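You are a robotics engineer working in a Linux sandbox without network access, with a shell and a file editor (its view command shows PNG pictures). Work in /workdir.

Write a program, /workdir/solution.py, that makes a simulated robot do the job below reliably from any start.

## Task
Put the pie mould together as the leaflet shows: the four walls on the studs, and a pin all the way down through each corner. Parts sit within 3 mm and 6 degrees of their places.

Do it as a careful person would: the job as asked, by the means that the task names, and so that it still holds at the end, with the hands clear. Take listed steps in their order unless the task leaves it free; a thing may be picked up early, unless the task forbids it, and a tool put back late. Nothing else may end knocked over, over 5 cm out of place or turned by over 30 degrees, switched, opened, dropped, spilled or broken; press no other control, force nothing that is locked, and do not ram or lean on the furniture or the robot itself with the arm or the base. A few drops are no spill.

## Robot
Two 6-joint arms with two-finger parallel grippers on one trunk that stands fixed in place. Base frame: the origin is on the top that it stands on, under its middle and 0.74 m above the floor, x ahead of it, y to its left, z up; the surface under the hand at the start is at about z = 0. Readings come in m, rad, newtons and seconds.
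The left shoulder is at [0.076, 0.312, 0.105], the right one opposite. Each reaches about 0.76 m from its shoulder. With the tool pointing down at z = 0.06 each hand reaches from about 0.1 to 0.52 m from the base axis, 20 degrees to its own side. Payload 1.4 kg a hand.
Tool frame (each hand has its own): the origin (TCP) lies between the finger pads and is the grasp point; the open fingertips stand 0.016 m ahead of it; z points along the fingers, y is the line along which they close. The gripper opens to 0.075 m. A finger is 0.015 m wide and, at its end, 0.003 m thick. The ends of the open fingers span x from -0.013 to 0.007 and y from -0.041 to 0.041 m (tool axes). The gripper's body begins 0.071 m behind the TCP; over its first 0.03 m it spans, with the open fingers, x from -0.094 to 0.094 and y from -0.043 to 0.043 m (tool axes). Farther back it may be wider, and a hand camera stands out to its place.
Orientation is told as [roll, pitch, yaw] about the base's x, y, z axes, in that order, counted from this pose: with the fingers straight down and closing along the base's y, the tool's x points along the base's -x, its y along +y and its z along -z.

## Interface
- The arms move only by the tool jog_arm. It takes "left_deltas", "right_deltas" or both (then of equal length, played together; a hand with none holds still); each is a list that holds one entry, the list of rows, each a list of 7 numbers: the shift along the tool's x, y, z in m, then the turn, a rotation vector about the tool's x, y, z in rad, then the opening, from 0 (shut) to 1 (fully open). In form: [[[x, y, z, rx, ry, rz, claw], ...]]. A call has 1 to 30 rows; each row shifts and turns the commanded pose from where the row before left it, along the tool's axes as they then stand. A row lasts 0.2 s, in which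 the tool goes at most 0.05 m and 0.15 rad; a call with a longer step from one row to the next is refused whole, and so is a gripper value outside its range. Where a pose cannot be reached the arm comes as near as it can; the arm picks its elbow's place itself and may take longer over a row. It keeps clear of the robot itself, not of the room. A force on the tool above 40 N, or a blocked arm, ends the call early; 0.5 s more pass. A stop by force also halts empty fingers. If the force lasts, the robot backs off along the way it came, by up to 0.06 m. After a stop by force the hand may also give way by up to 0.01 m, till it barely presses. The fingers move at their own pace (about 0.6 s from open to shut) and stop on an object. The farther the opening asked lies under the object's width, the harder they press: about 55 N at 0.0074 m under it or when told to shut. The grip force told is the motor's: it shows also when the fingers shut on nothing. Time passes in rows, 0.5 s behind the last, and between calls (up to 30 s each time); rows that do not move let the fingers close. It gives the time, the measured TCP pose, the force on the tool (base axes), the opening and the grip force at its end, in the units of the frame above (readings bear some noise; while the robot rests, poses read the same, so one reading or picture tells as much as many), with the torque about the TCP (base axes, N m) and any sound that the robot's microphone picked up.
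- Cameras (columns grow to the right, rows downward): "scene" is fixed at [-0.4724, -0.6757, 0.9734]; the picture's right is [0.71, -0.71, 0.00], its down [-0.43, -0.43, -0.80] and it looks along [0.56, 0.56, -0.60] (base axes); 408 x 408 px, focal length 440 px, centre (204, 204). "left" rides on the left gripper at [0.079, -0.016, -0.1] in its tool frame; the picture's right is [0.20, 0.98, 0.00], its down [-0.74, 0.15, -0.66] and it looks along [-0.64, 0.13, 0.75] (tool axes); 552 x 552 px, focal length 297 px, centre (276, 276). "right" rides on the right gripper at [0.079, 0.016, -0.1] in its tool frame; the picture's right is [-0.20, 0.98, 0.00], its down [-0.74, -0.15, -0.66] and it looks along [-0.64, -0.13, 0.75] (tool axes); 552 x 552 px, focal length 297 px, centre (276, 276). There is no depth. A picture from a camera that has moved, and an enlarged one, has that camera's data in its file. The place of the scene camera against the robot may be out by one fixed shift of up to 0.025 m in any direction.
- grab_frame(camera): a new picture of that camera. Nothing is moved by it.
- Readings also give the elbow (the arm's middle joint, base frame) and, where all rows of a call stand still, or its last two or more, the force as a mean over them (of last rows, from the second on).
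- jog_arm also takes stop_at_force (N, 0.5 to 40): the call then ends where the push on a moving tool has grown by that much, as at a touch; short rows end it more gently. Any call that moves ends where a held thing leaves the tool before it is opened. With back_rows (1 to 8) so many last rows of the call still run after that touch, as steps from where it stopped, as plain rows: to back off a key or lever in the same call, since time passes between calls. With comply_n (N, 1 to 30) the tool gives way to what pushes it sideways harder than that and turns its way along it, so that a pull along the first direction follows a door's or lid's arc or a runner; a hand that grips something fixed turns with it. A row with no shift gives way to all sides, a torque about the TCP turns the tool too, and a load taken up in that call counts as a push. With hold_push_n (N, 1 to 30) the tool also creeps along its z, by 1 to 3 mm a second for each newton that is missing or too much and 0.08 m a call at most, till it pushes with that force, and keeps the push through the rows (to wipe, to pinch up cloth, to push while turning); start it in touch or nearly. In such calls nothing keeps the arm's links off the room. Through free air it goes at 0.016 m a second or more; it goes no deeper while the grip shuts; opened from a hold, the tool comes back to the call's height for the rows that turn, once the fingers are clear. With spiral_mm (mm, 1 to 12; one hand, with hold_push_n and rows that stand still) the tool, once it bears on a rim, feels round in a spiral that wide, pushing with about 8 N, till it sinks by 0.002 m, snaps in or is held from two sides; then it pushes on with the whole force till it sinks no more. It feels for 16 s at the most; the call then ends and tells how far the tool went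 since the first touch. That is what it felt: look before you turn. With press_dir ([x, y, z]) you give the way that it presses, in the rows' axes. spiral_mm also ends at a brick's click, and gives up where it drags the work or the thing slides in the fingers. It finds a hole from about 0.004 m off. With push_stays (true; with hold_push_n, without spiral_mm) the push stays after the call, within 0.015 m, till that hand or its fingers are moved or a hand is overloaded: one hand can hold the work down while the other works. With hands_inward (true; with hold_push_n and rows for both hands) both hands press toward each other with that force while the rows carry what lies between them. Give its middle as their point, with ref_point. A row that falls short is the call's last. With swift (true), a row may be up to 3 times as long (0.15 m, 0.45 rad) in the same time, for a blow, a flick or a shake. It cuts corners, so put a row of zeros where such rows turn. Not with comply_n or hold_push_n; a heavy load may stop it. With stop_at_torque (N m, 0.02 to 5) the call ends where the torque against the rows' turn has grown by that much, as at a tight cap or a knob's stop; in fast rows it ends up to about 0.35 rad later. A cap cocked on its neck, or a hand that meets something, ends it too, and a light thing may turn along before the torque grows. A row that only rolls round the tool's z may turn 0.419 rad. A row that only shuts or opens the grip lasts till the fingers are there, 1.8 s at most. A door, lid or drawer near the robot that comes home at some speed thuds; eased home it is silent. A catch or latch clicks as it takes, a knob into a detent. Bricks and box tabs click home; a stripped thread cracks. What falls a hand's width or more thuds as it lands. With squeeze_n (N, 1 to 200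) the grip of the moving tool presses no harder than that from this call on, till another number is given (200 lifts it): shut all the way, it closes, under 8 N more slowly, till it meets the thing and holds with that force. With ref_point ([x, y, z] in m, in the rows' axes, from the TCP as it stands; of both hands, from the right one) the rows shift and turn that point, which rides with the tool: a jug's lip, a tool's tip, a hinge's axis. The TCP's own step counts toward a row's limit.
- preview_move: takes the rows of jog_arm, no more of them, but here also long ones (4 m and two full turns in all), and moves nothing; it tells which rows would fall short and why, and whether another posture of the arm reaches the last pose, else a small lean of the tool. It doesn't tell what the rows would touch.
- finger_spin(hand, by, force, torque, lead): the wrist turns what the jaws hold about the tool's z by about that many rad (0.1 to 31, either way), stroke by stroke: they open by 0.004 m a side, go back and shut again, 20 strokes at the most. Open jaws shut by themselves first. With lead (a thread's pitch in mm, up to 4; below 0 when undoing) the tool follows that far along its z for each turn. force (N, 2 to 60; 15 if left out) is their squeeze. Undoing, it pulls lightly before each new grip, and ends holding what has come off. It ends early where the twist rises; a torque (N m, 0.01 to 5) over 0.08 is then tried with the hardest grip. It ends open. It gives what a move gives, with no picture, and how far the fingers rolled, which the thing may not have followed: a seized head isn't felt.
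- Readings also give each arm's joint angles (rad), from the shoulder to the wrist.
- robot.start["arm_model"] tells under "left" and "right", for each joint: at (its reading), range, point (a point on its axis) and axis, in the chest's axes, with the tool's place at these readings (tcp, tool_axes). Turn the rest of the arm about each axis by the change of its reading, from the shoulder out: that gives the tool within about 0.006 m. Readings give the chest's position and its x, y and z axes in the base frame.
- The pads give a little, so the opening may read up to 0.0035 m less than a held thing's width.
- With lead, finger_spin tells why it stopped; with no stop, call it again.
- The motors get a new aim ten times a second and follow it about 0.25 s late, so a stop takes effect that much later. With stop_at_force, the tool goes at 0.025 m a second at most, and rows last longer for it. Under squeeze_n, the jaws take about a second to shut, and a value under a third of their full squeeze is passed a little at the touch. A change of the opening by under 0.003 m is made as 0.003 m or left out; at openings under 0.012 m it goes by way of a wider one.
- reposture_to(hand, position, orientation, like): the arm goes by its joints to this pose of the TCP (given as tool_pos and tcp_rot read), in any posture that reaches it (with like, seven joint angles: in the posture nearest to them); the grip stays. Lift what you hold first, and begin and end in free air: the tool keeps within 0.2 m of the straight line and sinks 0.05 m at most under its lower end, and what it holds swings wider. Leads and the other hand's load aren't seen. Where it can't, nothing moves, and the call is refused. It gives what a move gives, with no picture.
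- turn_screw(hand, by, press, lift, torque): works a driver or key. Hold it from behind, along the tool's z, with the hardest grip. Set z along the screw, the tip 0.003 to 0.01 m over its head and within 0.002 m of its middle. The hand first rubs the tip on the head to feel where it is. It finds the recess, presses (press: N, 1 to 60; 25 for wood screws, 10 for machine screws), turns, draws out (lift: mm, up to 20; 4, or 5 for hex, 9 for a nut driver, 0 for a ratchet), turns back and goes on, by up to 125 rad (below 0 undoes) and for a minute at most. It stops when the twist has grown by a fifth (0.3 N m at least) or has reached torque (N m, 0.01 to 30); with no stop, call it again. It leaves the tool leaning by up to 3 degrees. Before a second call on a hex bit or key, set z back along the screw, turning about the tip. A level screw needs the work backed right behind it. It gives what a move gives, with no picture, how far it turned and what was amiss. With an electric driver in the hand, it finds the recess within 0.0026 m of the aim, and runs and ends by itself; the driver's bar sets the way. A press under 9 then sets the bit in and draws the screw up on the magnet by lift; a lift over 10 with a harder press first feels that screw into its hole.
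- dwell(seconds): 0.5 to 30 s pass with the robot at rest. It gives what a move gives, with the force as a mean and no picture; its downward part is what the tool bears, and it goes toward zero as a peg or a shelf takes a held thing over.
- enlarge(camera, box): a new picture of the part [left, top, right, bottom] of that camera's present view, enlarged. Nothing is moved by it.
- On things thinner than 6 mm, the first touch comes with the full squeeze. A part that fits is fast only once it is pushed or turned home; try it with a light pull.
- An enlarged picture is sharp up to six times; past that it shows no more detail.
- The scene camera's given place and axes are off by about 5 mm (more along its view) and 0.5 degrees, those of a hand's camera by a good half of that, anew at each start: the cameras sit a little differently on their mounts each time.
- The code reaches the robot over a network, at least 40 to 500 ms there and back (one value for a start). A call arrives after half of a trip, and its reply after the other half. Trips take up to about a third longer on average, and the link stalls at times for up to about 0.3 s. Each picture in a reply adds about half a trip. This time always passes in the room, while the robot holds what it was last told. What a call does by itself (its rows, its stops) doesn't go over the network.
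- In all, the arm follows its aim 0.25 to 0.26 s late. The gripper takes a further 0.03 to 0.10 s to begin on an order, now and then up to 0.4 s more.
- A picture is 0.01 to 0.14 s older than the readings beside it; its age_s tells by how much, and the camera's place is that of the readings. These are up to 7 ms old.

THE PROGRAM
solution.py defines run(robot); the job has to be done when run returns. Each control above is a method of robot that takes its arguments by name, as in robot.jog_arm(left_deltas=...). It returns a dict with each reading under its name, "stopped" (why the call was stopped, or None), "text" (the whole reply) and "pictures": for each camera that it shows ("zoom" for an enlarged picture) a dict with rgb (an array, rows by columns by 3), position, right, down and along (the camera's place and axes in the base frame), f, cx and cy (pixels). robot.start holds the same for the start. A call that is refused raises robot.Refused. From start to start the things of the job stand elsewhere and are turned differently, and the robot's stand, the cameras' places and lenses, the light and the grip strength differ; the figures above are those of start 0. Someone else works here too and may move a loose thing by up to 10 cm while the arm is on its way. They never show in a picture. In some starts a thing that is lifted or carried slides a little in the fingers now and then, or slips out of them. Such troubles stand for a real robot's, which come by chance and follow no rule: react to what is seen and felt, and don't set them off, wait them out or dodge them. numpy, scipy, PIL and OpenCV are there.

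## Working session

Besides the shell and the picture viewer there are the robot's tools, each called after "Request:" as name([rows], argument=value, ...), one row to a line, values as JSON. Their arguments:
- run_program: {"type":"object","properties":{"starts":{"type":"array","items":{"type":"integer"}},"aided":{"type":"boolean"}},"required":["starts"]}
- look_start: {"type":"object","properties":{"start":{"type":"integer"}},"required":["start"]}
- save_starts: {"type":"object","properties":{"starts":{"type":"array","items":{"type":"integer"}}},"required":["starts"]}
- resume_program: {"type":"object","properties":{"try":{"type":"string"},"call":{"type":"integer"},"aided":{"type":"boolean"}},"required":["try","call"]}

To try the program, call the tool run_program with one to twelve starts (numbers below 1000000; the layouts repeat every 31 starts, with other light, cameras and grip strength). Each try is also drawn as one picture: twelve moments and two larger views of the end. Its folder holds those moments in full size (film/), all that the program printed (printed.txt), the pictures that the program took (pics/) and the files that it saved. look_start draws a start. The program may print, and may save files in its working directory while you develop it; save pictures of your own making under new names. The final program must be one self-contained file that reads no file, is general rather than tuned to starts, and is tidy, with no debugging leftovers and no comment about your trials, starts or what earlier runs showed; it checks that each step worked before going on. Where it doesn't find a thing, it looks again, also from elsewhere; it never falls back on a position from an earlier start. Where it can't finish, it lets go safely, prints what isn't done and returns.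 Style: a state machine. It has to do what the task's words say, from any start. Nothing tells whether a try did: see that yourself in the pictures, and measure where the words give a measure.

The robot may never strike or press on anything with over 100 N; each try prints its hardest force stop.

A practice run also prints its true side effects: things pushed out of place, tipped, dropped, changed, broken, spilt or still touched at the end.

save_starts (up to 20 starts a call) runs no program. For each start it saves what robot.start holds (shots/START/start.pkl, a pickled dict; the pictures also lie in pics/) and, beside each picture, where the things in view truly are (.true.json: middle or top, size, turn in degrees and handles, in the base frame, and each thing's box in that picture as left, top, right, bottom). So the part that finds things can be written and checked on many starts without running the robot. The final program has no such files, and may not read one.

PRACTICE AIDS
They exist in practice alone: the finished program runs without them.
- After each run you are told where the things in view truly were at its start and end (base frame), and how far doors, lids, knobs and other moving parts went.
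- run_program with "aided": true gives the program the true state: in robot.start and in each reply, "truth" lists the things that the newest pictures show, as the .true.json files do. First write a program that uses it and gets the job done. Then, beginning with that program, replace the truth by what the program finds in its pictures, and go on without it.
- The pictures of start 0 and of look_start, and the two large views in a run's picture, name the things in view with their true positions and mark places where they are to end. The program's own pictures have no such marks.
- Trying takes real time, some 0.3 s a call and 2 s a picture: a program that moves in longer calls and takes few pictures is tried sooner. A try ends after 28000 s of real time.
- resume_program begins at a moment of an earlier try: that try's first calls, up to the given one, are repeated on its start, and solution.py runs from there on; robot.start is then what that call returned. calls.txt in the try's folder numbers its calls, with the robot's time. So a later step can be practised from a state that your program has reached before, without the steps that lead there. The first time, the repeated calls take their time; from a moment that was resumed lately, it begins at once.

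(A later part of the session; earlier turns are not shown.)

```bash
cd /workdir && cat src/c_vision.py src/d_filter.py
```

```text
# ------------------------------------------------------------------ matching outlines to edges

BEARINGS = 12


class Lens:
    """A camera's pose and projection, and the pixels that the robot itself doesn't cover."""

    def __init__(self, T, f, centre, size):
        self.pose, self.f, self.centre, self.size = T, f, np.array(centre) - 0.5, size
        self.uncover()

    def uncover(self):
        self.free, self._maps = np.ones((self.size, self.size), np.uint8), {}

    def pixels(self, points):
        return points[..., :2] / np.maximum(points[..., 2:], 1e-4) * self.f + self.centre

    def shows(self, pixels):
        cell = np.clip(np.round(pixels), 0, self.size - 1).astype(int)
        inside = ((pixels > 2) & (pixels < self.size - 3)).all(-1)
        return inside & (self.free[cell[..., 1], cell[..., 0]] > 0)

    def cover(self, pieces, balls=np.zeros((0, 4))):
        """Mask convex pieces and balls."""
        back = inv(self.pose)
        for piece in pieces:
            piece = apply(back, piece)
            if piece[:, Z].min() > 0.01:
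                hull = cv2.convexHull(np.round(self.pixels(piece)).astype(np.int32))
                cv2.fillConvexPoly(self.free, hull, 0)
                cv2.polylines(self.free, [hull], True, 0, int(0.022 * self.f) + 1)
        balls = carry(back, balls)
        for ball in balls[balls[:, Z] > balls[:, 3]]:
            cv2.circle(self.free, self.pixels(ball[:3]).astype(int).tolist(),
                       int(ball[3] / ball[Z] * self.f), 0, -1)

    def cover_edges(self, outline):
        half = 0.5 * outline.spacing[:, None] * outline.tangents
        strokes = np.stack([outline.pixels - half, outline.pixels + half], 1)
        cv2.polylines(self.free, list(np.round(strokes).astype(np.int32)), False, 0, 3)


class View(Lens):
    """A picture, the arms' readings when it was taken, and the edge maps that are made from it."""

    def __init__(self, picture, arm, state):
        self.rgb, self.arm, self.state = np.asarray(picture['rgb'], np.uint8), arm, state
        super().__init__(arm.camera.pose, picture['f'], (picture['cx'], picture['cy']), len(self.rgb))
        lab = cv2.cvtColor(self.rgb.astype(np.float32) / 255, cv2.COLOR_RGB2Lab)
        self.lab = cv2.GaussianBlur(lab * np.float32([1, 1.3, 1.3]), (0, 0), 0.7)

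    def edge_maps(self, reach):
        if reach not in self._maps:
            self._maps[reach] = (127 * self.bearing_maps(np.eye(4), reach)).astype(np.int8)
        return self._maps[reach]

    def bearing_maps(self, plane, reach):
        """For each bearing in a plane: how clearly an edge that runs so passes within reach."""
        gx, gy = cv2.Sobel(self.lab, cv2.CV_32F, 1, 0) / 8, cv2.Sobel(self.lab, cv2.CV_32F, 0, 1) / 8
        cos2, sin2 = (gy * gy - gx * gx).sum(2), -2 * (gx * gy).sum(2)
        power = np.hypot(cos2, sin2) + 1e-6
        strength, cos2, sin2 = power / (power + 16) * self.free, cos2 / power, sin2 / power
        u, v = ((np.arange(self.size) - self.centre[:, None]) / self.f).astype(np.float32)
        maps = []
        for way in (plane @ turn(Z, np.arange(BEARINGS) * np.pi / BEARINGS))[:, :3, X].astype(np.float32):
            x, y = way[X] - u * way[Z], way[Y] - v[:, None] * way[Z]
            agreement = (cos2 * (x * x - y * y) + sin2 * (2 * x * y)) / (x * x + y * y + 1e-9)
            edges = cv2.dilate(strength * np.exp(3 * agreement - 3), np.ones((2 * int(0.7 * reach) + 1,) * 2))
            maps.append(cv2.GaussianBlur(edges, (0, 0), 0.7 * reach))
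        maps = np.array(maps)
        maps -= 0.7 * maps.mean(0)
        maps[:, [0, -1]] = maps[:, :, [0, -1]] = 0
        return maps


def bearing_of(ways):
    return np.round(np.arctan2(ways[:, Y], ways[:, X]) * BEARINGS / np.pi).astype(int) % BEARINGS


class Outline:
    """The edge points of a shape at a pose that a camera sees past the screens (other bodies)."""

    def __init__(self, lens, shape, at, screens=(), clip=True):
        T = inv(lens.pose) @ at
        eye = inv(T)[:3, 3]
        own = shape.outline(eye)
        seen = apply(T, own)
        keep = np.flatnonzero((seen[:, Z] > 0.02) & (lens.shows(lens.pixels(seen)) | (not clip)))
        keep = keep[~shape.hides(eye, own[keep])]
        for screen in screens:
            back = inv(screen.pose) @ lens.pose
            keep = keep[~screen.shape.hides(back[:3, 3], apply(back, seen[keep]))]
        own, seen = own[keep], seen[keep]
        self.group, self.pixels, self.scale = shape.group[keep], lens.pixels(seen), lens.f / seen[:, Z]
        slope = np.concatenate([np.tile(np.eye(2), (len(keep), 1, 1)),
                                -seen[:, :2, None] / seen[:, None, 2:]], 2) @ T[:3, :3]
        tangent = np.einsum('nij,nj->ni', slope, shape.along[keep])
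        length = norm(tangent) + 1e-9
        self.tangents = tangent / length[:, None]
        self.normals = self.tangents[:, ::-1] * (-1, 1)
        self.weight = np.minimum(1, 1.2 * length)
        self.spacing = shape.step * self.weight * self.scale
        slope = slope * self.scale[:, None, None]
        self.motion = np.concatenate([slope, np.cross(own[:, None], slope)], 2)
        self.pull = np.einsum('ni,nij->nj', self.normals, self.motion)

    def trust(self, found, blur=0.0):
        """Weights of the points' offsets; points on one edge share much of their error."""
        found = found * self.weight
        crowd = np.bincount(self.group, found, 1)[self.group]
        return found / (1 + crowd / 10) / (0.6 + blur ** 2 + (0.4 * MM * self.scale) ** 2)

    def peaks(self, view, reach):
        """Offsets and strengths of the edges that cross each point's normal."""
        steps = np.arange(-reach - 0.5, reach + 0.75, 0.5)
        profile = 0
        for aside in (-1, 0, 1):
            at = (self.pixels + aside * self.tangents)[:, None] + steps[:, None] * self.normals[:, None]
            profile = profile + cv2.remap(view.lab, at.astype(np.float32), None, cv2.INTER_LINEAR,
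                                          borderMode=cv2.BORDER_REPLICATE)
        slope = norm(profile[:, 2:] - profile[:, :-2]) / 3
        before, here, after = slope[:, :-2], slope[:, 1:-1], slope[:, 2:]
        top = (here > before) & (here >= after)
        offsets = steps[2:-2] + top * 0.25 * (before - after) / np.minimum(before - 2 * here + after, -1e-6)
        # An edge in the picture belongs to the nearest of the model's parallel edges.
        across = self.normals @ self.pixels.T - (self.normals * self.pixels).sum(1)[:, None]
        along = abs(self.tangents @ self.pixels.T - (self.tangents * self.pixels).sum(1)[:, None])
        rival = ((abs(self.normals @ self.normals.T) > 0.97) & (along < 0.6 * self.spacing[:, None])
                 & (abs(across) > 0.3 + 0.12 * along))
        high = np.where(rival & (across > 0), across, 99).min(1)[:, None] / 2
        low = np.where(rival & (across < 0), across, -99).max(1)[:, None] / 2
        clear = np.clip(np.minimum(high, -low)[:, 0] / 1.5, 0.3, 1)
        return offsets, top * here ** 2 / (here ** 2 + 9) * (offsets < high) * (offsets > low), clear


@dataclass
class Fit:
    """A pose, what the edges tell about it, and which share of how many edge points was found."""
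    pose: np.ndarray
    information: np.ndarray
    gradient: np.ndarray
    quality: float = 0.0
    count: float = 0.0

    @property
    def seen(self):
        return self.count > 15 and self.quality > 0.42


def rough_fit(views, shape, T, cov, screens, rng):
    """Random search within the covariance for the pose whose outline lies best on edges."""
    for _ in range(2):
        root = np.linalg.cholesky(cov + 1e-14 * np.eye(6))
        outlines = {view: Outline(view, shape, T, screens, clip=len(views) > 1) for view in views}
        outlines = {view: outline for view, outline in outlines.items() if len(outline.weight) >= 8}
        if not outlines:
            break
        motions = np.vstack([outline.motion for outline in outlines.values()]) @ root
        wander = np.sqrt(np.median((motions ** 2).sum(2)))
        some = slice(None, None, max(1, len(motions) // (90 + 40 * len(outlines))))
        tries = rng.standard_normal((int(np.clip(150 * wander, 400, 4000)), 6))
        tries[0] = 0
        for step in (0.35, 0.2, 0.1, 0.05, 0):
            score = weight = 0
            for view, outline in outlines.items():
                moved = tries.astype(np.float32) @ (outline.motion[some] @ root).reshape(-1, 6).T
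                at = outline.pixels[some] + moved.reshape(len(tries), -1, 2)
                at = np.clip(at + 0.5, 0, view.size - 1).astype(np.int32)
                maps = view.edge_maps(4 if wander > 20 else 2)
                found = maps[bearing_of(outline.tangents[some]), at[..., 1], at[..., 0]]
                score, weight = score + found @ outline.weight[some], weight + outline.weight[some].sum()
            best = tries[np.argsort(0.003 * (tries ** 2).sum(1) - score / weight / 127)[:16]]
            tries = np.vstack([best, np.repeat(best, 25, 0) + step * rng.standard_normal((400, 6))])
        T, cov = T @ from_twist(root @ best[0]), cov * (5 / wander) ** 2
        if wander < 10:
            break
    return T


def fine_fit(views, shape, T, expected, cov, screens):
    """Pull the outline onto the edges near it, against the expected pose and its covariance."""
    prior = np.linalg.inv(cov + 1e-14 * np.eye(6))
    for least_blur in (2.5, 1.6, 1.1, 0.8):
        sights = []
        for view in views:
            outline = Outline(view, shape, T, screens)
            if len(outline.weight) >= 8:
                blur = max(least_blur, np.sqrt(least_blur) * 0.3 * MM * np.median(outline.scale))
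                sights.append((outline, blur, *outline.peaks(view, int(3 * blur + 1))))
        if not sights:
            return Fit(T, np.zeros((6, 6)), np.zeros(6))
        drawn, step = prior @ to_twist(inv(T) @ expected), np.zeros(6)
        for _ in range(4):
            information = gradient = found = count = 0
            for outline, blur, offsets, strength, clear in sights:
                match = strength * np.exp(-0.5 * ((offsets - (outline.pull @ step)[:, None]) / blur) ** 2)
                total = match.sum(1) + 1e-9
                pull = outline.pull.T * outline.trust(clear * total / (total + 0.15), blur - 0.8)
                information = information + pull @ outline.pull
                gradient = gradient + pull @ ((match * offsets).sum(1) / total)
                found, count = found + match.max(1) @ (outline.weight * clear), count + outline.weight @ clear
            step = np.linalg.solve(information + prior, gradient + drawn)
        T = T @ from_twist(step)
    return Fit(T, information, gradient - information @ step, found / count, count)


def fit_shape(views, shape, T, cov, screens, rng):
    return fine_fit(views, shape, rough_fit(views, shape, T, cov, screens, rng), T, cov, screens)


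class Chart:
    """Views laid over each other on level planes; edges at a plane's height line up on it."""
    CELL, LAYER, BORDER = 0.004, 0.006, 60

    def __init__(self, views, low, high):
        self.low, self._levels, self.sheets = np.array(low), {}, {}
        self.cells = ((high - self.low) / self.CELL).astype(int)
        for view in views:
            grey = np.clip((42 - norm(view.lab[..., 1:])) / 24, 0, 1)
            maps = np.vstack([view.bearing_maps(inv(view.pose), 2), grey[None]])
            self.sheets[view] = (127 * maps + 128).astype(np.uint8)

    def level(self, layer):
        """Edge maps, and last a map of how far the colour is from wood's."""
        if layer not in self._levels:
            axes = (low + self.CELL * np.arange(-self.BORDER, count + self.BORDER)
                    for low, count in zip(self.low, self.cells))
            points = np.insert(np.stack(np.meshgrid(*axes), -1), Z, layer * self.LAYER, -1)
            total, weight = 0, np.float32(0.3)
            for view, sheets in self.sheets.items():
                seen = apply(inv(view.pose), points)
                pixels = view.pixels(seen).astype(np.float32)
                share = np.float32(view.shows(pixels) * np.minimum(1, 0.4 / norm(seen)) ** 3)
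                maps = np.float32([cv2.remap(sheet, pixels, None, cv2.INTER_NEAREST) for sheet in sheets])
                total, weight = total + share * (maps - 128), weight + share
            self._levels[layer] = total / (127 * weight)
        return self._levels[layer]

    def search(self, shape, rest, grey, count, turning=np.pi):
        """The best (score, pose) for a shape that rests like this, anywhere and turned up to so far."""
        points, along = apply(rest, shape.points), shape.along @ rest[:3, :3].T
        above = inv(rest)[:3] @ (0.02, 0.03, 1, 1)
        level = (abs(along[:, Z]) < 0.3) & (points[:, Z] < 0.09)
        keep = np.flatnonzero(level & ~shape.hides(above, shape.outline(above)))
        keep = keep[np.linspace(0, len(keep) - 1, min(len(keep), 70)).astype(int)]
        low, high = shape.boxes[0]
        face = apply(rest, low + (high - low) * np.random.default_rng(0).uniform(0.1, 0.9, (16, 3)))
        points = np.vstack([points[keep], face[face[:, Z] < 0.09]])
        weights = np.where(np.arange(len(points)) < len(keep), 1 / len(keep), grey / (len(points) - len(keep)))
        layers = np.round(points[:, Z] / self.LAYER).astype(int)
        columns, rows = self.cells
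        steps = 2 * int(turning * (160 * norm(points[:, :2]).max() + 4))
        best, best_heading = np.full((rows, columns), -1, np.float32), np.zeros((rows, columns))
        for angle in np.linspace(-turning, turning, steps, endpoint=False):
            cells = np.round(apply(turn(Z, angle), points) / self.CELL).astype(int) + self.BORDER
            channels = np.full(len(points), -1)
            channels[:len(keep)] = bearing_of(apply(turn(Z, angle), along[keep]))
            score = np.zeros((rows, columns), np.float32)
            for (x, y, _), layer, channel, weight in zip(cells, layers, channels, weights):
                cv2.scaleAdd(self.level(layer)[channel, y:y + rows, x:x + columns], weight, score, score)
            best_heading[score > best] = angle
            best = np.maximum(best, score)
        found = []
        for _ in range(count):
            y, x = np.unravel_index(best.argmax(), best.shape)
            place = shift(*(self.low + self.CELL * np.array((x, y)))) @ turn(Z, best_heading[y, x])
            found.append((best[y, x], place @ rest))
            cv2.circle(best, (int(x), int(y)), 7, -1, -1)
        return found


# ------------------------------------------------------------------ what is known, and how well

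JOINT_OFFSET = np.array([0.7, 0.8, 0.9, 3.0, 2.4, 3.4]) * DEG
JOINT_WANDER = np.array([0.08, 0.12, 0.15, 0.25, 0.2, 0.25]) * DEG


class Body:
    """Something with an uncertain pose relative to its parent (None: the base frame)."""

    def __init__(self, belief, parent, T, cov, shape=None):
        self.parent, self.local, self.shape, self.slot = parent, T, shape, None
        self.block = belief.add(self, cov)

    @property
    def pose(self):
        return self.local if self.parent is None else self.parent.pose @ self.local

    def motion(self, size):
        """How its pose (as a twist in the base frame) depends on the filter's states."""
        J = np.zeros((6, size)) if self.parent is None else self.parent.motion(size)
        J[:, self.block] += adjoint(self.pose)
        return J

    def correct(self, change):
        self.local = self.local @ from_twist(change[self.block])


class Arm:
    """An arm whose true joint angles are its readings, a fixed offset and a part that wanders."""

    def __init__(self, belief, name, q):
        self.name, self.side, self.q, self.belief = name, SIDES[name], q, belief
        self.offset, self.wander = np.zeros(6), np.zeros(6)
        self.block = belief.add(self, np.diag(np.r_[JOINT_OFFSET, JOINT_WANDER] ** 2))
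        self.stand = Body(belief, None, shift(z=-2 * MM) @ turn(Y, -0.5 * DEG),
                          spread((11, 6, 3), (0.45, 0.55, 0.01)))
        self.camera = Body(belief, self, MOUNTS[name], spread(3, 0.35))
        self.opening, self.load = FULL_OPENING, None

    @property
    def error(self):
        return self.offset + self.wander

    @property
    def pose(self):
        return self.pose_at(self.q)

    def pose_at(self, q):
        return self.stand.pose @ forward(self.side, q + self.error)

    def solve(self, T):
        """The joint readings at which the tool truly stands at T."""
        return inverse(self.side, inv(self.stand.pose) @ T) - self.error

    def hand(self):
        """Balls of the hand and what it holds, in the tool frame."""
        balls = hand_balls(self.side, self.opening)
        if self.load is None:
            return balls
        return np.vstack([balls, carry(self.load.local, self.load.shape.balls)])

    def balls(self, q, hand):
        return carry(self.stand.pose, arm_balls(self.side, q + self.error, hand))

    def motion(self, size):
        frames = joint_frames(self.side, self.q + self.error)
        screws = [adjoint(self.stand.pose @ frame)[:, 3 + axis] for frame, (axis, _) in zip(frames, LINKS)]
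        J = self.stand.motion(size)
        J[:, self.block] = np.tile(np.transpose(screws), 2)
        return J

    def correct(self, change):
        self.offset = self.offset + change[self.block][:6]
        self.wander = self.wander + change[self.block][6:]

    def moved_to(self, q):
        kept = np.exp(-norm(q - self.q) / 1.5 - 0.003)
        self.q, self.wander = q, kept * self.wander
        self.belief.fade(self.block[6:], kept, np.diag(JOINT_WANDER ** 2) * (1 - kept ** 2))


class Belief:
    """Kalman filter over the errors of all arms and bodies."""

    def __init__(self):
        self.members, self.cov = [], np.zeros((0, 0))

    def add(self, member, cov):
        block = len(self.cov) + np.arange(len(cov))
        self.members.append(member)
        self.cov = np.pad(self.cov, (0, len(cov)))
        self.fade(block, 0, cov)
        return block

    def fade(self, block, kept, cov):
        self.cov[block] *= kept
        self.cov[:, block] *= kept
        self.cov[np.ix_(block, block)] += cov

    def put(self, body, parent, T, cov):
        body.parent, body.local = parent, T
        self.fade(body.block, 0, cov)

    def loosen(self, body, cov):
        self.fade(body.block, 1, cov)

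    def relate(self, a, b):
        """b's pose in a's frame, and how its twist depends on the states."""
        size = len(self.cov)
        return inv(a.pose) @ b.pose, adjoint(inv(b.pose)) @ (b.motion(size) - a.motion(size))

    def doubt(self, a, b):
        G = self.relate(a, b)[1]
        return G @ self.cov @ G.T

    def fuse(self, a, b, fit):
        """Take in a measurement of b's pose, made with a taken to be where it is believed."""
        measured = inv(a.pose) @ fit.pose
        damping = np.linalg.inv(np.eye(6) + fit.information @ spread(0.12, 0.08))
        information, gradient = damping @ fit.information, damping @ fit.gradient
        change = np.zeros(len(self.cov))
        for _ in range(3):
            T, G = self.relate(a, b)
            miss = to_twist(inv(measured) @ T) - G @ change
            step = self.gain(G, information) @ (gradient - information @ miss) - change
            change += step
            for member in self.members:
                member.correct(step)
        self.learn(G, information)

    def gain(self, G, information):
        return self.cov @ G.T @ np.linalg.inv(np.eye(6) + information @ G @ self.cov @ G.T)

    def learn(self, G, information):
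        cov = self.cov - self.gain(G, information) @ information @ G @ self.cov
        self.cov = (cov + cov.T) / 2
```

```bash
cd /workdir && cat src/e_rig.py src/f_scene.py
```

```text
# ------------------------------------------------------------------ driving the robot

JOINT_STICTION = np.array([2.5, 4.0, 7.0, 5.0, 2.0, 2.5]) * 1e-3


class Setback(Exception):
    """A step didn't go as planned."""


def between(A, B, share):
    step = to_twist(inv(A) @ B)
    return A @ from_twist(step * share)


def size_of(T):
    """How far and by what angle a motion goes."""
    twist = to_twist(T)
    return norm(twist[:3]), norm(twist[3:])


def read_tool(reply, name):
    rotation = Rotation.from_euler('xyz', reply[name + '_tcp_rot'])
    return pose(rotation, reply[name + '_tool_pos']) @ TOOL_DOWN


def read_camera(picture):
    axes = np.transpose([picture['right'], picture['down'], picture['along']])
    return pose(Rotation.from_matrix(axes), picture['position'])


class Rig:
    """Turns joint paths into rows, and keeps the arms' readings up to date."""

    def __init__(self, robot, belief):
        self.robot, self.arms = robot, []
        self.aim, self.claw, self.width, self.skew = {}, {}, {}, {}
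        for name, side in SIDES.items():
            tool = read_tool(robot.start, name)
            arm = Arm(belief, name, inverse(side, tool))
            self.arms.append(arm)
            self.aim[arm], self.claw[arm], self.width[arm] = tool, 1.0, FULL_OPENING
            # A camera's given place is off from the tool's readings by a fixed shift and turn.
            given, meant = read_camera(robot.start['pictures'][name]), tool @ MOUNTS[name]
            self.skew[arm] = meant[:3, :3] @ given[:3, :3].T, meant[:3, 3] - given[:3, 3]

    def other(self, arm):
        return self.arms[1 - self.arms.index(arm)]

    def state(self):
        return [(arm.q, arm.opening) for arm in self.arms]

    def restore(self, state):
        for arm, (q, opening) in zip(self.arms, state):
            arm.moved_to(q)
            arm.opening = opening

    def aimed(self, arm):
        return inverse(arm.side, self.aim[arm])

    def _rows(self, arm, postures, pace):
        """Tool poses, one for each row, that pass through the postures."""
        poses, q = [], self.aimed(arm)
        for goal in postures:
            for count in range(1, 500):
                stretch = forward(arm.side, np.linspace(q, goal, count + 1))
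                sizes = np.array([size_of(step) for step in inv(stretch[:-1]) @ stretch[1:]])
                if (sizes < np.multiply(pace, (0.048, 0.145))).all():
                    break
            poses, q = poses + list(stretch[1:]), goal
        return poses

    def play(self, paths, pace=1.0, **options):
        """Move arms together through lists of postures."""
        poses = {arm: self._rows(arm, path, pace) for arm, path in paths.items()}
        length = max(map(len, poses.values()))
        for first in range(0, length, 30):
            deltas = {}
            for arm, own in poses.items():
                rows = []
                for i in range(first, min(first + 30, length)):
                    target = own[min(i, len(own) - 1)]
                    rows.append([*to_twist(inv(self.aim[arm]) @ target).tolist(), self.claw[arm]])
                    self.aim[arm] = target
                deltas[arm.name + '_deltas'] = [rows]
            reply = self.robot.jog_arm(**deltas, **options)
            self._take_in(reply)
            trouble = reply['stopped'] or next((key for key in reply if 'reach' in key), None)
            if trouble:
                for arm in paths:
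                    self.aim[arm] = read_tool(reply, arm.name)
                raise Setback(trouble)

    def _take_in(self, reply):
        for arm in self.arms:
            arm.moved_to(inverse(arm.side, read_tool(reply, arm.name)))
            self.width[arm] = reply[arm.name + '_grip_width']
            arm.opening = max(self.width[arm], 0 if arm.load is None else 3 * MM)

    def line(self, arm, T, step=0.01):
        """Postures along the straight way from the aim to the true tool pose T."""
        start = arm.pose_at(self.aimed(arm))
        far, angle = size_of(inv(start) @ T)
        count = int(max(far / step, angle / (6 * step))) + 1
        postures = arm.solve(np.array([between(start, T, (i + 1) / count) for i in range(count)]))
        if joint_room(postures).min() < -0.005:
            raise Setback(f'the {arm.name} arm cannot reach that far')
        return postures

    def glide(self, arm, T, step=0.01, **options):
        """Go straight to T, leading each joint by what its friction would leave it behind."""
        postures = self.line(arm, T, step)
        lead = JOINT_STICTION * np.tanh((postures[-1] - arm.q) / 0.003)
        self.play({arm: [*(postures + lead), postures[-1] + lead, postures[-1]]}, **options)

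    def miss(self, arm, T, points):
        """How far points that ride with the tool are from where they would be with it at T."""
        return apply(arm.pose, points) - apply(T, points)

    def settle(self, arm, T, points, tolerance):
        """Glide to T again and again until the readings agree."""
        for _ in range(4):
            if norm(self.miss(arm, T, points) * (1, 1, 0.6)).max() < tolerance:
                break
            self.glide(arm, T)
            self.aim[arm] = between(self.aim[arm], forward(arm.side, arm.q), 0.35)

    def set_opening(self, arm, opening):
        """The fingers go there with the arm's next move."""
        self.claw[arm] = float(np.clip(opening / FULL_OPENING, 0, 1))
        arm.opening = max(arm.opening, min(opening, FULL_OPENING))

    def grip(self, arm, opening, **options):
        self.set_opening(arm, opening)
        self.play({arm: [self.aimed(arm)] * 2}, **options)

    def holds(self, arm):
        return self.claw[arm] == 0 and self.width[arm] > 1.2 * MM

    def lens(self, arm):
        picture = self.robot.start['pictures'][arm.name]
        return Lens(arm.camera.pose, picture['f'], (picture['cx'], picture['cy']), len(picture['rgb']))

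    def picture(self, arm, box=None):
        if box is None:
            picture = self.robot.grab_frame(camera=arm.name)['pictures'][arm.name]
        else:
            picture = self.robot.enlarge(camera=arm.name, box=box)['pictures']['zoom']
        camera, (skew, offset) = read_camera(picture), self.skew[arm]
        camera[:3, :3], camera[:3, 3] = skew @ camera[:3, :3], camera[:3, 3] + offset
        arm.moved_to(inverse(arm.side, camera @ inv(MOUNTS[arm.name])))
        return picture


# ------------------------------------------------------------------ finding and following things

NEEDED = {LONG_WALL: 2, SHORT_WALL: 2, PIN: 4}
NAMES = {FLOOR: 'mould floor', LONG_WALL: 'long wall', SHORT_WALL: 'short wall', PIN: 'pin',
         LEAFLET: 'leaflet', **{shape: 'parts board' for shape in STANDS}}
TILTS = {LONG_WALL: (0, 90, -100), SHORT_WALL: (0, 90, -95), PIN: (93,)}
TABLE_AREA = np.array([(0.08, -0.62), (0.68, 0.72)])
FINEST_ZOOM = 3 / MM

# How far a part may be off when it sits in its place, when it has just been let go there and when
# it has jammed; how a thing may be pushed over the table, and how it may slide between the pads.
SEATED = {LONG_WALL: spread((0.6, 0.6, 0.15), (0.5, 0.1, 0.6)),
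          SHORT_WALL: spread((0.6, 0.6, 0.15), (0.8, 0.3, 1.8)), PIN: spread((0.9, 0.9, 0.3), (1, 1, 8))}
LET_GO, JAMMED = spread(1.2, 2), spread(3, 4)
PUSHED, SLID = spread((8, 8, 0.3), (0.1, 0.1, 6)), spread((3.5, 0.1, 3.5), (0.2, 6, 0.2))


def resting(shape, tilt):
    """The pose of a shape that is tilted so far and rests with its middle over the origin."""
    T = turn(X, tilt * DEG) @ shift(*-shape.extent.mean(0))
    return shift(z=-(apply(T, shape.points)[:, Z] - abs(shape.radius)).min()) @ T


def corners(body):
    return apply(body.pose, body.shape.corners)


def evidence(fit):
    return (fit.quality - 0.33) * np.sqrt(fit.count)


class Scene:
    """The bodies whose places are known, and the looking that keeps them known."""

    def __init__(self, robot):
        self.belief, self.rng = Belief(), np.random.default_rng(0)
        self.rig, self.bodies, self.lost = Rig(robot, self.belief), [], []

    @property
    def floor(self):
        return self.every(FLOOR)[0]

    def every(self, *shapes):
        return [body for body in self.bodies if body.shape in shapes]

    def besides(self, *bodies):
        return [body for body in self.bodies if body not in bodies]

    def fitted(self):
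        return [body for body in self.bodies if body.slot is not None]

    def missing(self):
        return [shape for shape in NAMES if len(self.every(shape)) < NEEDED.get(shape, 1)]

    def free_slots(self, shape):
        taken = [part.slot for part in self.every(shape)]
        return [slot for slot in range(NEEDED[shape]) if slot not in taken]

    def add(self, shape, T, cov):
        self.bodies.append(Body(self.belief, None, T, cov, shape))
        return self.bodies[-1]

    def forget(self, part):
        self.bodies.remove(part)
        self.lost.append((part.shape, part.pose))

    def berth(self, part, holder, places, lenience):
        """Which of the places in the holder's frame the part is at, if any."""
        points = SEAT_POINTS[part.shape]
        misses = apply(inv(holder.pose) @ part.pose, points) - apply(places, points)
        misses[..., Z] *= np.where(misses[..., Z] < 0, 0.4, 1)
        found = np.flatnonzero((norm(misses / (2.8 * MM, 2.8 * MM, 2 * MM)) < lenience).all(1))
        return int(found[0]) if len(found) else None

    def seat(self, part, lenience=1.0):
        """Tie a part to the slot or the post in which it is seen to sit."""
        holders = [(self.floor, SLOTS[part.shape])]
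        holders += [(board, STANDS[board.shape]) for board in self.every(*STANDS) if part.shape is PIN]
        for holder, places in holders:
            index = self.berth(part, holder, places, lenience)
            if index is not None:
                spin = heading(inv(holder.pose @ places[index]) @ part.pose) * (part.shape is PIN)
                self.belief.put(part, holder, places[index] @ turn(Z, spin), SEATED[part.shape])
                part.slot = index if holder is self.floor else None

    def hinge_walls(self, place):
        """The fitted walls whose knuckles take a pin at this place."""
        return [wall for wall in self.fitted() if wall.shape in WALLS and (inv(wall.local) @ place)[Y, 3] > 0]

    def lead_in(self, place, walls):
        """How far beside its place a pin meets the knuckles of these walls, as they stand."""
        offsets = []
        for wall in walls:
            along, up = (CORNER[Y], WALL_TOP) if wall.shape is SHORT_WALL else (CORNER[X], WALL_TOP / 2)
            mouths = apply(wall.local, np.array([(x, KNUCKLE_OUT, up) for x in (-along, along)]) * MM)
            offsets.append(min(mouths[:, :2] - place[:2, 3], key=norm))
        return np.mean(offsets, 0) if offsets else np.zeros(2)

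    # Following known things.

    def mask_robot(self, lens, arm):
        lens.pose = arm.camera.pose
        lens.uncover()
        for each in self.rig.arms:
            links = arm_balls(each.side, each.q + each.error, body_balls(each.side))
            lens.cover([apply(each.pose, piece) for piece in hand_pieces(each.opening)],
                       carry(each.stand.pose, links[:LINK_BALLS] if each is arm else links))

    def looks_of(self, body):
        """The shape to match for a body, and the bodies that may hide it."""
        parts = self.fitted() if body.shape is FLOOR else []
        return Assembly(body, parts) if parts else body.shape, self.besides(body, *parts)

    def foresee(self, arm, q, bodies):
        """What a picture from this posture would tell about each of the bodies."""
        present, arm.q = arm.q, q
        lens = self.rig.lens(arm)
        self.mask_robot(lens, arm)
        outlines = [Outline(lens, body.shape, body.pose, self.besides(body)) for body in bodies]
        arm.q = present
        return [(outline.pull.T * outline.trust(0.5)) @ outline.pull for outline in outlines]

    def capture(self, arm, points=None):
        """A picture, enlarged around the points where they fill little of it."""
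        box = None
        if points is not None:
            lens, seen = self.rig.lens(arm), apply(inv(arm.camera.pose), points)
            pixels, scale = lens.pixels(seen), lens.f / max(seen[:, Z].mean(), 0.05)
            side = max(np.ptp(pixels, axis=0).max() + 0.09 * scale, lens.size * scale / FINEST_ZOOM)
            if side < 0.75 * lens.size:
                corner = np.clip((pixels.min(0) + pixels.max(0) - side) / 2, 0, lens.size - side).astype(int)
                box = [*corner.tolist(), *(corner + int(side)).tolist()]
        view = View(self.rig.picture(arm, box), arm, self.rig.state())
        self.mask_robot(view, arm)
        return view

    def observe(self, view, body, may_move=True):
        """Fit a body in a view and learn from it."""
        camera, (shape, screens) = view.arm.camera, self.looks_of(body)
        view.pose = camera.pose
        slack = self._slack(view, body) if may_move else None
        if slack is not None and body.parent in self.rig.arms:
            self.belief.loosen(body, slack / 100)
        cov = 2 * self.belief.doubt(camera, body) + spread(0.4, 0.3)
        fit = fit_shape([view], shape, body.pose, cov, screens, self.rng)
        if slack is not None and fit.count > 12 and fit.quality < 0.66:
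            near = fit_shape([view], shape, body.pose, cov + slack, screens, self.rng)
            rivals = [near] if near.quality > max(fit.quality + 0.07, 0.45) else []
            if max(fit.quality, near.quality) < 0.55:
                far = [fit_shape([view], shape, T, cov + slack / 2, screens, self.rng)
                       for T in self._far_guesses(view, body)]
                rivals += [other for other in far if other.quality > max(fit.quality + 0.12, 0.5)
                           and other.count > 0.3 * len(body.shape.points)
                           and self._has_room(body.shape, other.pose, screens)]
            rivals = [other for other in rivals if other.count > 0.6 * fit.count]
            if rivals:
                fit = max(rivals, key=evidence)
                body.local = body.local @ inv(body.pose) @ fit.pose
                self.belief.loosen(body, slack)
        if fit.seen:
            self.belief.fuse(camera, body, fit)
        return fit

    def still_sits(self, view, part):
        """Whether the view shows a fitted part in its slot, and fits it no better elsewhere."""
        view.pose, screens = view.arm.camera.pose, self.besides(part)
        cov = self.belief.doubt(view.arm.camera, part) + SEATED[part.shape]
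        seated, jammed = (fit_shape([view], part.shape, part.pose, doubt, screens, self.rng)
                          for doubt in (cov, cov + JAMMED))
        return seated.seen and jammed.quality < seated.quality + 0.07

    def _slack(self, view, body):
        """How a body may have moved since it was last seen, if the view can tell."""
        if body.parent is None:
            return transfer(PUSHED, inv(body.pose) @ shift(*corners(body).mean(0)))
        if body.parent in self.rig.arms:
            return None if body.shape is PIN and body.parent is view.arm else transfer(SLID, inv(body.local))
        return JAMMED if body.parent is self.floor and body.slot is None else None

    def _far_guesses(self, view, body):
        """Where a body may be that has swung in the fingers or was moved by someone."""
        if body.parent in self.rig.arms:
            return body.parent.pose @ turn(Y, np.array([-40, -18, 18, 40]) * DEG) @ body.local
        if body.parent is not None:
            return []
        centre = corners(body).mean(0)[:2]
        chart = Chart([view], centre - 0.13, centre + 0.13)
        return [T for _, T in chart.search(body.shape, shift(*-centre) @ body.pose, 0, 3, 75 * DEG)]

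    # Finding missing things.

    def review(self, views, bodies, may_move=False):
        """Go through earlier views again, to learn where their cameras were."""
        present = self.rig.state()
        for view in views:
            self.rig.restore(view.state)
            view.pose = view.arm.camera.pose
            for body in bodies:
                if len(Outline(view, body.shape, body.pose).weight) > 70:
                    self.observe(view, body, may_move)
            self.mask_robot(view, view.arm)
        self.rig.restore(present)

    def discover(self, views):
        """Add the missing things that the views show, the large ones first."""
        known = FLOOR not in self.missing()
        if not known and not self._find_floor(views):
            return
        self.review(views, self.every(FLOOR, *STANDS), known)
        boards = [shape for shape in STANDS if shape in self.missing()]
        if boards:
            chart = self._chart(views)
            guesses = [(shape, T) for shape in boards for _, T in chart.search(shape, np.eye(4), 0, 3)]
            self._admit(views, guesses, spread((8, 8, 0.3), (0.05, 0.05, 2)), 2 * PUSHED)
            self.review(views, self.every(FLOOR, *STANDS))
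        if LEAFLET in self.missing():
            guesses = [(LEAFLET, T) for _, T in self._chart(views).search(LEAFLET, LEAFLET_REST, 0.5, 2)]
            self._admit(views, guesses, spread((8, 25, 4), 2), spread(4, 1))
        self._find_parts(views, WALLS)
        if PIN in self.missing():
            guesses = [(PIN, T) for board in self.every(*STANDS) for T in board.pose @ STANDS[board.shape]]
            self._admit(views, guesses, spread(2, (2, 2, 8)), spread(2, 3))
        self._find_parts(views, (PIN,))

    def _find_floor(self, views):
        """The arms' errors aren't known yet, so each view is searched on its own."""
        found = []
        for view in views:
            _, T = Chart([view], *TABLE_AREA).search(FLOOR, np.eye(4), 0.4, 1)[0]
            found.append(fit_shape([view], FLOOR, T, spread(12, 4), (), self.rng))
            if sum(evidence(fit) > 4 for fit in found) > 1:
                break
        fit = max(found, key=evidence)
        if evidence(fit) > 3:
            T = shift(*fit.pose[:2, 3]) @ turn(Z, heading(fit.pose))
            return self.add(FLOOR, T, spread((25, 25, 0.3), (0.05, 0.05, 5)))

    def _find_parts(self, views, shapes):
        shapes = [shape for shape in shapes if shape in self.missing()]
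        if not shapes:
            return
        chart, guesses = self._chart(views), [(shape, T) for shape, T in self.lost if shape in shapes][-2:]
        for shape in shapes:
            found = [guess for tilt, height in product(TILTS[shape], (0, BOARD_TOP * MM))
                     for guess in chart.search(shape, shift(z=height) @ resting(shape, tilt), 0, 4)]
            guesses += [(shape, T) for _, T in sorted(found, key=lambda guess: -guess[0])[:16]]
        self._admit(views, guesses, spread(4, 3.5), spread(2.5, 2))

    def _chart(self, views):
        """A chart without the edges that known bodies account for."""
        for view in views:
            for body in self.bodies:
                if body.shape is LEAFLET:
                    view.cover([corners(body)])
                else:
                    view.cover_edges(Outline(view, body.shape, body.pose, self.besides(body)))
        return Chart(views, *TABLE_AREA)

    def _admit(self, views, guesses, doubt, cov):
        """Fit each guess to all views, and add the clearest that have room among the known bodies."""
        fits = [(shape, fit_shape(views, shape, T, doubt, self.bodies, self.rng)) for shape, T in guesses]
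        for shape, fit in fits:
            if shape not in NEEDED:
                apart = [fit_shape([view], shape, fit.pose, spread(5, 1), self.bodies, self.rng)
                         for view in views]
                fit.quality = np.average([f.quality for f in apart], weights=[f.count + 1e-9 for f in apart])
        for shape, fit in sorted(fits, key=lambda pair: -evidence(pair[1])):
            if shape in self.missing() and evidence(fit) > 1.5 and self._has_room(shape, fit.pose, self.bodies):
                body = self.add(shape, fit.pose, cov)
                if shape in NEEDED:
                    self.seat(body, 2.5)

    def _has_room(self, shape, T, bodies):
        points = shape.points[shape.points[:, Z] > -0.025]
        for body in bodies:
            own = apply(inv(body.pose) @ T, points)
            low, high = body.shape.extent
            if body.shape is shape or (body.slot is None and (shape in NEEDED) == (body.shape in NEEDED)):
                clash = ((own > low - 2 * MM) & (own < high + 2 * MM)).all(1)
            else:
                clash = body.shape.distance(own) < -3.5 * MM
            if clash.mean() > 0.06:
                return False
        return shape not in NEEDED or apply(T, points)[:, Z].min() > -8 * MM
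```

```bash
cd /workdir && cat src/g_plan.py
```

```text
# ------------------------------------------------------------------ ways to hold the parts

@dataclass(eq=False)
class Grip:
    """The tool's pose in a part's frame. Only an upright grip can put the part in its place."""
    pose: np.ndarray
    opening: float
    cost: float
    upright: bool = False
    grounded: bool = False  # the fingertips go down until they touch what the part lies on
    width: float = 3 * MM


def tool_on(point, fingers, closing, lean):
    """A tool pose in a part's frame (mm), leaning by so many degrees in the plane of its pads."""
    axes = np.transpose([np.cross(closing, fingers), closing, fingers])
    return pose(Rotation.from_matrix(axes), np.multiply(point, MM)) @ turn(Y, lean * DEG)


def wall_grips(shape, places):
    """By the rim from above; for a lying wall, by the flange or from foot to rim."""
    grips, tip = [], shift(z=-16 * MM)
    for x, way in product(places, (-1, 1)):
        for lean, depth, opening in product((15, 0, -15, -30, -45), (26, 19), (0.034, 0.018)):
            T = tool_on((x, 0.4, WALL_TOP - depth * np.cos(lean * DEG)), (0, 0, -1), (0, way, 0), lean)
            cost = abs(x) / 60 + abs(lean) / 45 + (26 - depth) / 20 + (0.034 - opening) * 50
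            grips.append(Grip(T @ tip, opening, cost, upright=True))
        for lean in (0, -20):
            T = tool_on((x, 4.5, 1.5), (0, -1, 0), (0, 0, way), lean)
            grips.append(Grip(T @ tip, 0.024, abs(x) / 60 + abs(lean) / 30))
        for side, roll, depth, lean in product((-1, 1), (0, 5, 10), (0, 3, 6), (0, -20)):
            T = tool_on((x, 0.8 + side * depth, WALL_TOP), (0, side, 0), (0, 0, way), lean)
            rim = shift(x * MM, 0, WALL_TOP * MM)
            T = rim @ turn(X, side * roll * DEG) @ shift(z=-WALL_TOP * MM / 2) @ inv(rim) @ T
            cost = 0.6 + abs(x) / 60 + abs(lean) / 30 + (6 - depth) / 6 + abs(roll - 5 * (side + 1)) / 20
            grips.append(Grip(T @ tip, FULL_OPENING, cost, grounded=True, width=WALL_TOP * MM))
    return [grip for grip in grips if knuckle_room(shape, grip) > 3.5 * MM]


def knuckle_room(shape, grip):
    balls = carry(grip.pose, np.vstack([finger_balls(grip.opening), finger_balls(grip.width)]))
    return (shape.distance(balls[:, :3], [2, 3, 5, 6]) - balls[:, 3]).min()


def pin_grips():
    """By the ring from above; for a lying pin, by the shaft."""
    grips = []
    for way, lean in product((-1, 1), (15, 0, -15, -30, -45)):
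        T = tool_on((0, 0, 0), (0, 0, -1), (0, way, 0), lean) @ shift(2.5 * MM, 0, -8.5 * MM)
        grips.append(Grip(T, 0.026, abs(lean) / 45, upright=True))
    for way, side, lean, depth in product((-1, 1), (-1, 1), (0, -20), (-1, 1)):
        T = tool_on((0, side * depth, -27), (0, side, 0), (way, 0, 0), lean) @ shift(z=-16 * MM)
        grips.append(Grip(T, 0.03, abs(lean) / 30 + (1 - depth) / 4, grounded=True))
    return grips


GRIPS = {LONG_WALL: wall_grips(LONG_WALL, (-40, -20, 0, 20, 40)),
         SHORT_WALL: wall_grips(SHORT_WALL, (-14, -7, 0, 7, 14)), PIN: pin_grips()}


# ------------------------------------------------------------------ planning

REST = np.array([0.8, -0.5, 1.85, 1.45, 0, 0])
POLE_RADIUS, LINK_MARGIN, ROUTE_MARGIN = 0.055, 0.012, 0.025
STAND_OFF, RELEASE, DETOUR = 0.05, 0.02, 8.0
LIFT = {LONG_WALL: 0.055, SHORT_WALL: 0.055, PIN: 0.065}
HOVER = {LONG_WALL: 0.07, SHORT_WALL: 0.08, PIN: 0.085}


def mirrored(arm, q):
    return q * (arm.side, 1, 1, 1, arm.side, arm.side)


def backed(T, *shares):
    """The tool drawn back along its fingers by shares of the stand-off, along a new first axis."""
    return np.array([T @ shift(z=-share * STAND_OFF) for share in shares])


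def ball_gaps(balls, others):
    """For each of the balls, the distance to the nearest of the others."""
    low, high = (others[:, :3] - others[:, 3:]).min(0), (others[:, :3] + others[:, 3:]).max(0)
    gaps = norm(balls[..., :3] - np.clip(balls[..., :3], low, high)) - balls[..., 3]
    near = gaps < 0.05
    gaps[near] = (cdist(balls[near][:, :3], others[:, :3]) - others[:, 3]).min(1) - balls[near][:, 3]
    return gaps


def body_gaps(balls, bodies):
    """For each of the balls, the distance to the table or the nearest of the bodies."""
    gaps = balls[..., Z] - balls[..., 3]
    for body in bodies:
        own = apply(inv(body.pose), balls[..., :3].reshape(-1, 3)).reshape(balls[..., :3].shape)
        distance = norm(own - np.clip(own, *body.shape.extent))
        near = distance - balls[..., 3] < 0.04
        distance[near] = body.shape.distance(own[near])
        gaps = np.minimum(gaps, distance - balls[..., 3])
    return gaps


def strain(postures):
    """Cost of going through postures (first axis) near the joints' limits."""
    room = joint_room(postures).min(0)
    return np.where(room > 0.025, 1.5 * np.exp(-np.maximum(room, 0) / 0.1), np.inf)


def squeeze(gap, least):
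    """Cost of passing so near to something."""
    return np.where(gap > least, 2 * np.exp(-np.maximum(gap - least, 0) / 0.004), np.inf)


@dataclass
class Step:
    """Which arm takes which part, by which grip, to which slot."""
    cost: float
    part: Body
    slot: int
    arm: Arm
    grip: Grip


class Planner:
    """Chooses grips, places and viewpoints, and finds free ways between postures."""

    def __init__(self, scene):
        self.scene, self.rig, self.rng = scene, scene.rig, scene.rng

    def gaps(self, arm, postures, hand, bodies, others=None):
        """For each posture, how far arm and hand are from the bodies, the robot and other balls."""
        balls = arm.balls(postures, hand)
        balls[:, :LINK_BALLS, 3] += LINK_MARGIN
        upper, balls = balls[:, :len(UPPER_ARM)], balls[:, len(UPPER_ARM):]
        gaps = np.minimum(body_gaps(balls, bodies), norm(balls[..., :2]) - balls[..., 3] - POLE_RADIUS)
        if others is not None:
            gaps = np.minimum(gaps, ball_gaps(balls, others))
        hand = balls[:, LINK_BALLS - len(UPPER_ARM)::2, None]
        own = norm(hand[..., :3] - upper[:, None, :, :3]) - hand[..., 3] - UPPER_ARM[:, 3]
        return np.minimum(gaps.min(1), own.min((1, 2), initial=1))

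    def volume(self, arm, postures=None):
        """Balls that fill an arm, as it stands or in any of the postures."""
        balls = arm.balls(arm.q[None] if postures is None else postures, arm.hand())
        balls[:, :LINK_BALLS, 3] += LINK_MARGIN
        return balls.reshape(-1, 4)

    def route(self, arm, goal):
        """Postures that lead to the goal through free air."""
        start, hand, others = self.rig.aimed(arm), arm.hand(), self.volume(self.rig.other(arm))
        bodies, ends = self.scene.besides(arm.load), np.array([start, goal])
        tools, end_gaps = forward(arm.side, ends), self.gaps(arm, ends, hand, bodies, others)
        nodes = np.vstack([
            *inverse(arm.side, np.array([shift(z=0.04) @ tools, shift(z=0.09) @ tools, tools @ shift(z=-0.06)])),
            ends - (0, 0.3, 0, 0, 0, 0), np.where((1, 0, 0, 0, 1, 1), ends, REST), mirrored(arm, REST),
            np.linspace(start, goal, 40) + self.rng.normal((0, -0.3, 0, 0, 0, 0), 0.35, (40, 6))])
        nodes = nodes[joint_room(nodes) > 0.01]
        nodes = np.vstack([ends, nodes[self.gaps(arm, nodes, hand, bodies, others) > ROUTE_MARGIN]])
        lengths = cdist(*[nodes * (3, 3, 2.5, 1.5, 1.5, 0.8)] * 2)

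        @lru_cache(None)
        def is_free(i, j):
            postures = np.linspace(nodes[i], nodes[j], int(lengths[i, j] / 0.08) + 3)
            away = norm(forward(arm.side, postures)[:, None, :3, 3] - tools[:, :3, 3])
            margin = np.minimum(ROUTE_MARGIN, (0.8 * end_gaps - 0.001 + 0.2 * away).min(1))
            return (self.gaps(arm, postures, hand, bodies, others) > margin).all()

        paths = [(0, *stops, 1) for count in range(3) for stops in permutations(range(2, len(nodes)), count)]
        for path in sorted(paths, key=lambda path: lengths[path[:-1], path[1:]].sum()):
            if all(is_free(i, j) for i, j in zip(path, path[1:])):
                return nodes[list(path[1:])]
        raise Setback(f'the {arm.name} arm has no free way')

    def _passage(self, arm, tools, openings, least, bodies):
        """Cost of each of several ways, each given by tool poses along the first axis."""
        postures = arm.solve(tools)
        costs = strain(postures)
        for opening in set(openings[costs < np.inf]):
            these = np.flatnonzero((costs < np.inf) & (openings == opening))
            gaps = self.gaps(arm, postures[:, these].reshape(-1, 6), hand_balls(arm.side, opening), bodies)
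            gaps = gaps.reshape(len(tools), -1).min(0)
            costs[these] += squeeze(gaps, least[these]) * np.where(least[these] > 0, 1, 0.2)
        return costs

    def pick_costs(self, arm, part, at):
        """For each of the part's grips, the cost of picking it up from this pose."""
        grips = GRIPS[part.shape]
        tools = at @ np.array([grip.pose for grip in grips])
        ways = np.array([*backed(tools, 0, 0.5, 1), shift(z=LIFT[part.shape]) @ tools])
        least = np.array([-1.5 * MM if grip.grounded else 1.5 * MM for grip in grips])
        openings = np.array([grip.opening for grip in grips])
        costs = self._passage(arm, ways, openings, least, self.scene.besides(part))
        # The hand's camera stands to one side of the fingers, and should see a wall's flange.
        blind = [grip.upright and part.shape in WALLS and grip.pose[Y, Y] * arm.side > 0 for grip in grips]
        costs += np.array([grip.cost for grip in grips]) + 0.2 * np.array(blind)
        return np.where(tools[:, Z, Z] < -0.5, costs, np.inf)

    def put_costs(self, arm, part, holds, places):
        """Costs of putting a part at places, with the tool at holds in its frame (broadcast)."""
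        tools = places @ holds
        size, tools = tools.shape[:-2], tools.reshape(-1, 4, 4)
        ways, each = np.array([*backed(tools, 0, 1), shift(z=HOVER[part.shape]) @ tools]), np.ones(len(tools))
        return self._passage(arm, ways, RELEASE * each, 2 * MM * each, self.scene.besides(part)).reshape(size)

    def slot_costs(self, arm, part, slot, holds):
        """The least cost for each of the holds, and the part's pose in the floor's frame for it."""
        spins = np.arange(0, 360, 30) if part.shape is PIN else np.zeros(1)
        places = SLOTS[part.shape][slot] @ turn(Z, spins * DEG)
        costs = self.put_costs(arm, part, holds[:, None], self.scene.floor.pose @ places)
        costs += 4 * (spins % 180 > 0)
        return costs.min(1), places[costs.argmin(1)]

    def grip_costs(self, arm, part, slot):
        """For each of the part's grips, the cost of putting it into the slot."""
        grips = GRIPS[part.shape]
        upright = np.array([grip.upright for grip in grips])
        costs = np.full(len(grips), np.inf)
        costs[upright] = self.slot_costs(arm, part, slot, np.array([grip.pose for grip in grips])[upright])[0]
        return costs

    def steps(self, parts, slots):
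        """For each part and slot the possible steps, cheapest first; some need a new grip on the way."""
        grips, steps = GRIPS[parts[0].shape], {pair: [] for pair in product(parts, slots)}
        detours = np.array([DETOUR if grip.upright else DETOUR + 3 for grip in grips])
        for arm in self.rig.arms:
            puts = {slot: np.minimum(self.grip_costs(arm, parts[0], slot), detours) for slot in slots}
            picks = {part: self.pick_costs(arm, part, part.pose) for part in parts}
            for (part, slot), own in steps.items():
                own += [Step(cost, part, slot, arm, grip)
                        for cost, grip in zip(picks[part] + puts[slot], grips) if cost < np.inf]
                own.sort(key=lambda step: step.cost)
        return steps

    def next_step(self, parts, slots):
        """Share the slots out among the parts, and begin with the easiest."""
        steps = self.steps(parts, slots)
        table = np.array([[min([99] + [step.cost for step in steps[part, slot]]) for slot in slots]
                          for part in parts])
        i, j = min(zip(*linear_sum_assignment(table)), key=lambda pair: table[pair])
        for step in steps[parts[i], slots[j]][:12]:
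            if step.grip.upright or self.meeting(step, step.grip.pose):
                return step
        raise Setback(f'no hand can get at the {NAMES[parts[i].shape]}')

    def meeting(self, step, hold):
        """A posture in which the step's arm can pass the part on, and the other hand's grip for it."""
        giver, taker, part = step.arm, self.rig.other(step.arm), step.part
        giving = hand_balls(giver.side, step.grip.width)
        leaving = np.vstack([carry(hold, giving),
                             *carry(backed(hold, 0, 0.4), hand_balls(giver.side, step.grip.width + 0.012))])
        postures = self.rng.uniform(JOINT_LOW, JOINT_HIGH, (60000, 6))
        places = giver.pose_at(postures) @ inv(hold)
        near = (abs(places[:, :3, 3] - (0.34, 0, 0.2)) < (0.14, 0.22, 0.1)).all(1)
        postures, places = postures[near], places[near]
        effort = strain(giver.solve(backed(places @ hold, 0, 1))) + 5 * places[:, Z, 3]
        options = []
        for grip, put in zip(GRIPS[part.shape], self.grip_costs(taker, part, step.slot)):
            if grip.upright:
                way = backed(grip.pose, 0, 0.4, 1)
                taking = np.vstack([carry(way, hand_balls(taker.side, gap)) for gap in (grip.opening, grip.width)])
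                cost = grip.cost + min(put, DETOUR) + squeeze(ball_gaps(taking, leaving).min(), 4 * MM)
                if cost < np.inf:
                    costs = cost + effort + strain(taker.solve(places @ way[:, None]))
                    options += [(costs[i], i, grip) for i in np.argsort(costs)[:12] if costs[i] < np.inf]
        bodies, laden = self.scene.besides(part), np.vstack([giving, carry(inv(hold), part.shape.balls)])
        for _, i, grip in sorted(options, key=lambda option: option[0])[:150]:
            own, theirs = giver.solve(backed(places[i] @ hold, 0, 1)), taker.solve(backed(places[i] @ grip.pose, 0, 1))
            taking = hand_balls(taker.side, grip.opening)
            gaps = [self.gaps(giver, own, laden, bodies, taker.balls(theirs[0], taking)[:LINK_BALLS]),
                    self.gaps(taker, theirs, taking, bodies, giver.balls(own[0], giving)[:LINK_BALLS])]
            if np.min(gaps) > 0.03:
                return postures[i], grip
        return None

    def spare_place(self, step):
        """Where to put the held part down, if possible so that a new grip can take it to its slot."""
        arm, part, count = step.arm, step.part, 3000
        hold, others = inv(part.local), self.scene.besides(part)
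        rests = [resting(part.shape, tilt) for tilt in (0, *TILTS[part.shape], -TILTS[PIN][0])]
        rest = min(rests, key=lambda T: (T @ hold)[Z, Z])
        x, y, angle = self.rng.uniform((0.17, -0.42, 0), (0.5, 0.42, 2 * np.pi), (count, 3)).T
        places = shift(x, y) @ turn(Z, angle) @ rest
        for board in self.scene.every(*STANDS):
            on = (abs(apply(inv(board.pose) @ places, part.shape.corners)[..., :2]) < 0.12).all((1, 2))
            places[on, Z, 3] += board.pose[Z, 3] + BOARD_TOP * MM
        places = places[strain(arm.solve(places @ hold)[None]) < 0.5]
        around = np.vstack([apply(inv(rest) @ shift(0.012 * i, 0.012 * j, 5 * MM) @ rest, part.shape.points[::12])
                            for i, j in QUADRANTS])
        places = places[body_gaps(carry(places, np.insert(around, 3, 0, 1)), others).min(1) > 2 * MM][:60]
        costs = self.put_costs(arm, part, hold, places)
        puts = {each: self.grip_costs(each, part, step.slot) for each in self.rig.arms}
        for i in np.flatnonzero(costs < 1.5):
            anew = min((self.pick_costs(each, part, places[i]) + puts[each]).min() for each in puts)
            costs[i] += min(anew, 2 * DETOUR) - 3 * DETOUR
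        if not (costs < np.inf).any():
            raise Setback(f'there is no room to put the {NAMES[part.shape]} down')
        return places[costs.argmin()]

    def viewpoint(self, arm, bodies, points, keep_off=None, shun=()):
        """A posture from which the arm's camera best tells where the bodies are around the points."""
        other = self.rig.other(arm)
        around, down, roll, up, far = self.rng.uniform((0, 105, 0, 10, 0.17), (360, 170, 360, 28, 0.38), (5000, 5)).T
        cameras = (shift(*points.mean(0)) @ turn(Z, around * DEG) @ turn(Y, down * DEG) @ shift(z=-far)
                   @ turn(Z, roll * DEG) @ turn(X, -up * DEG))
        postures = arm.solve(cameras @ inv(arm.camera.local))
        usable = joint_room(postures) > 0.04
        for place in shun:
            usable &= norm(cameras[:, :3, 3] - place) > 0.12
        postures = postures[usable]
        travel = norm((postures - arm.q) * (1, 1, 1, 0.7, 0.7, 0.4))
        order = np.argsort(travel + self.rng.uniform(0, 2, len(travel)))[:250]
        gaps = self.gaps(arm, postures[order], arm.hand(), self.scene.besides(arm.load), self.volume(other, keep_off))
        known = [np.linalg.inv(spread(4, 4)) + 0.3 * told * (other.load is not None)
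                 for told in self.scene.foresee(other, other.q, bodies)]
        levers = [np.concatenate([np.tile(np.eye(3), (len(points), 1, 1)),
                                  np.cross(apply(inv(body.pose), points)[:, None], np.eye(3))], 2) for body in bodies]

        def doubt(i):
            told = self.scene.foresee(arm, postures[i], bodies)
            variances = [np.einsum('nij,jk,nik', J, np.linalg.inv(a + b), J) for J, a, b in zip(levers, known, told)]
            return np.sqrt(variances).sum() * (1 + 0.08 * travel[i])

        order = order[gaps > 0.035][:45]
        return postures[min(order, key=doubt)] if len(order) else None
```

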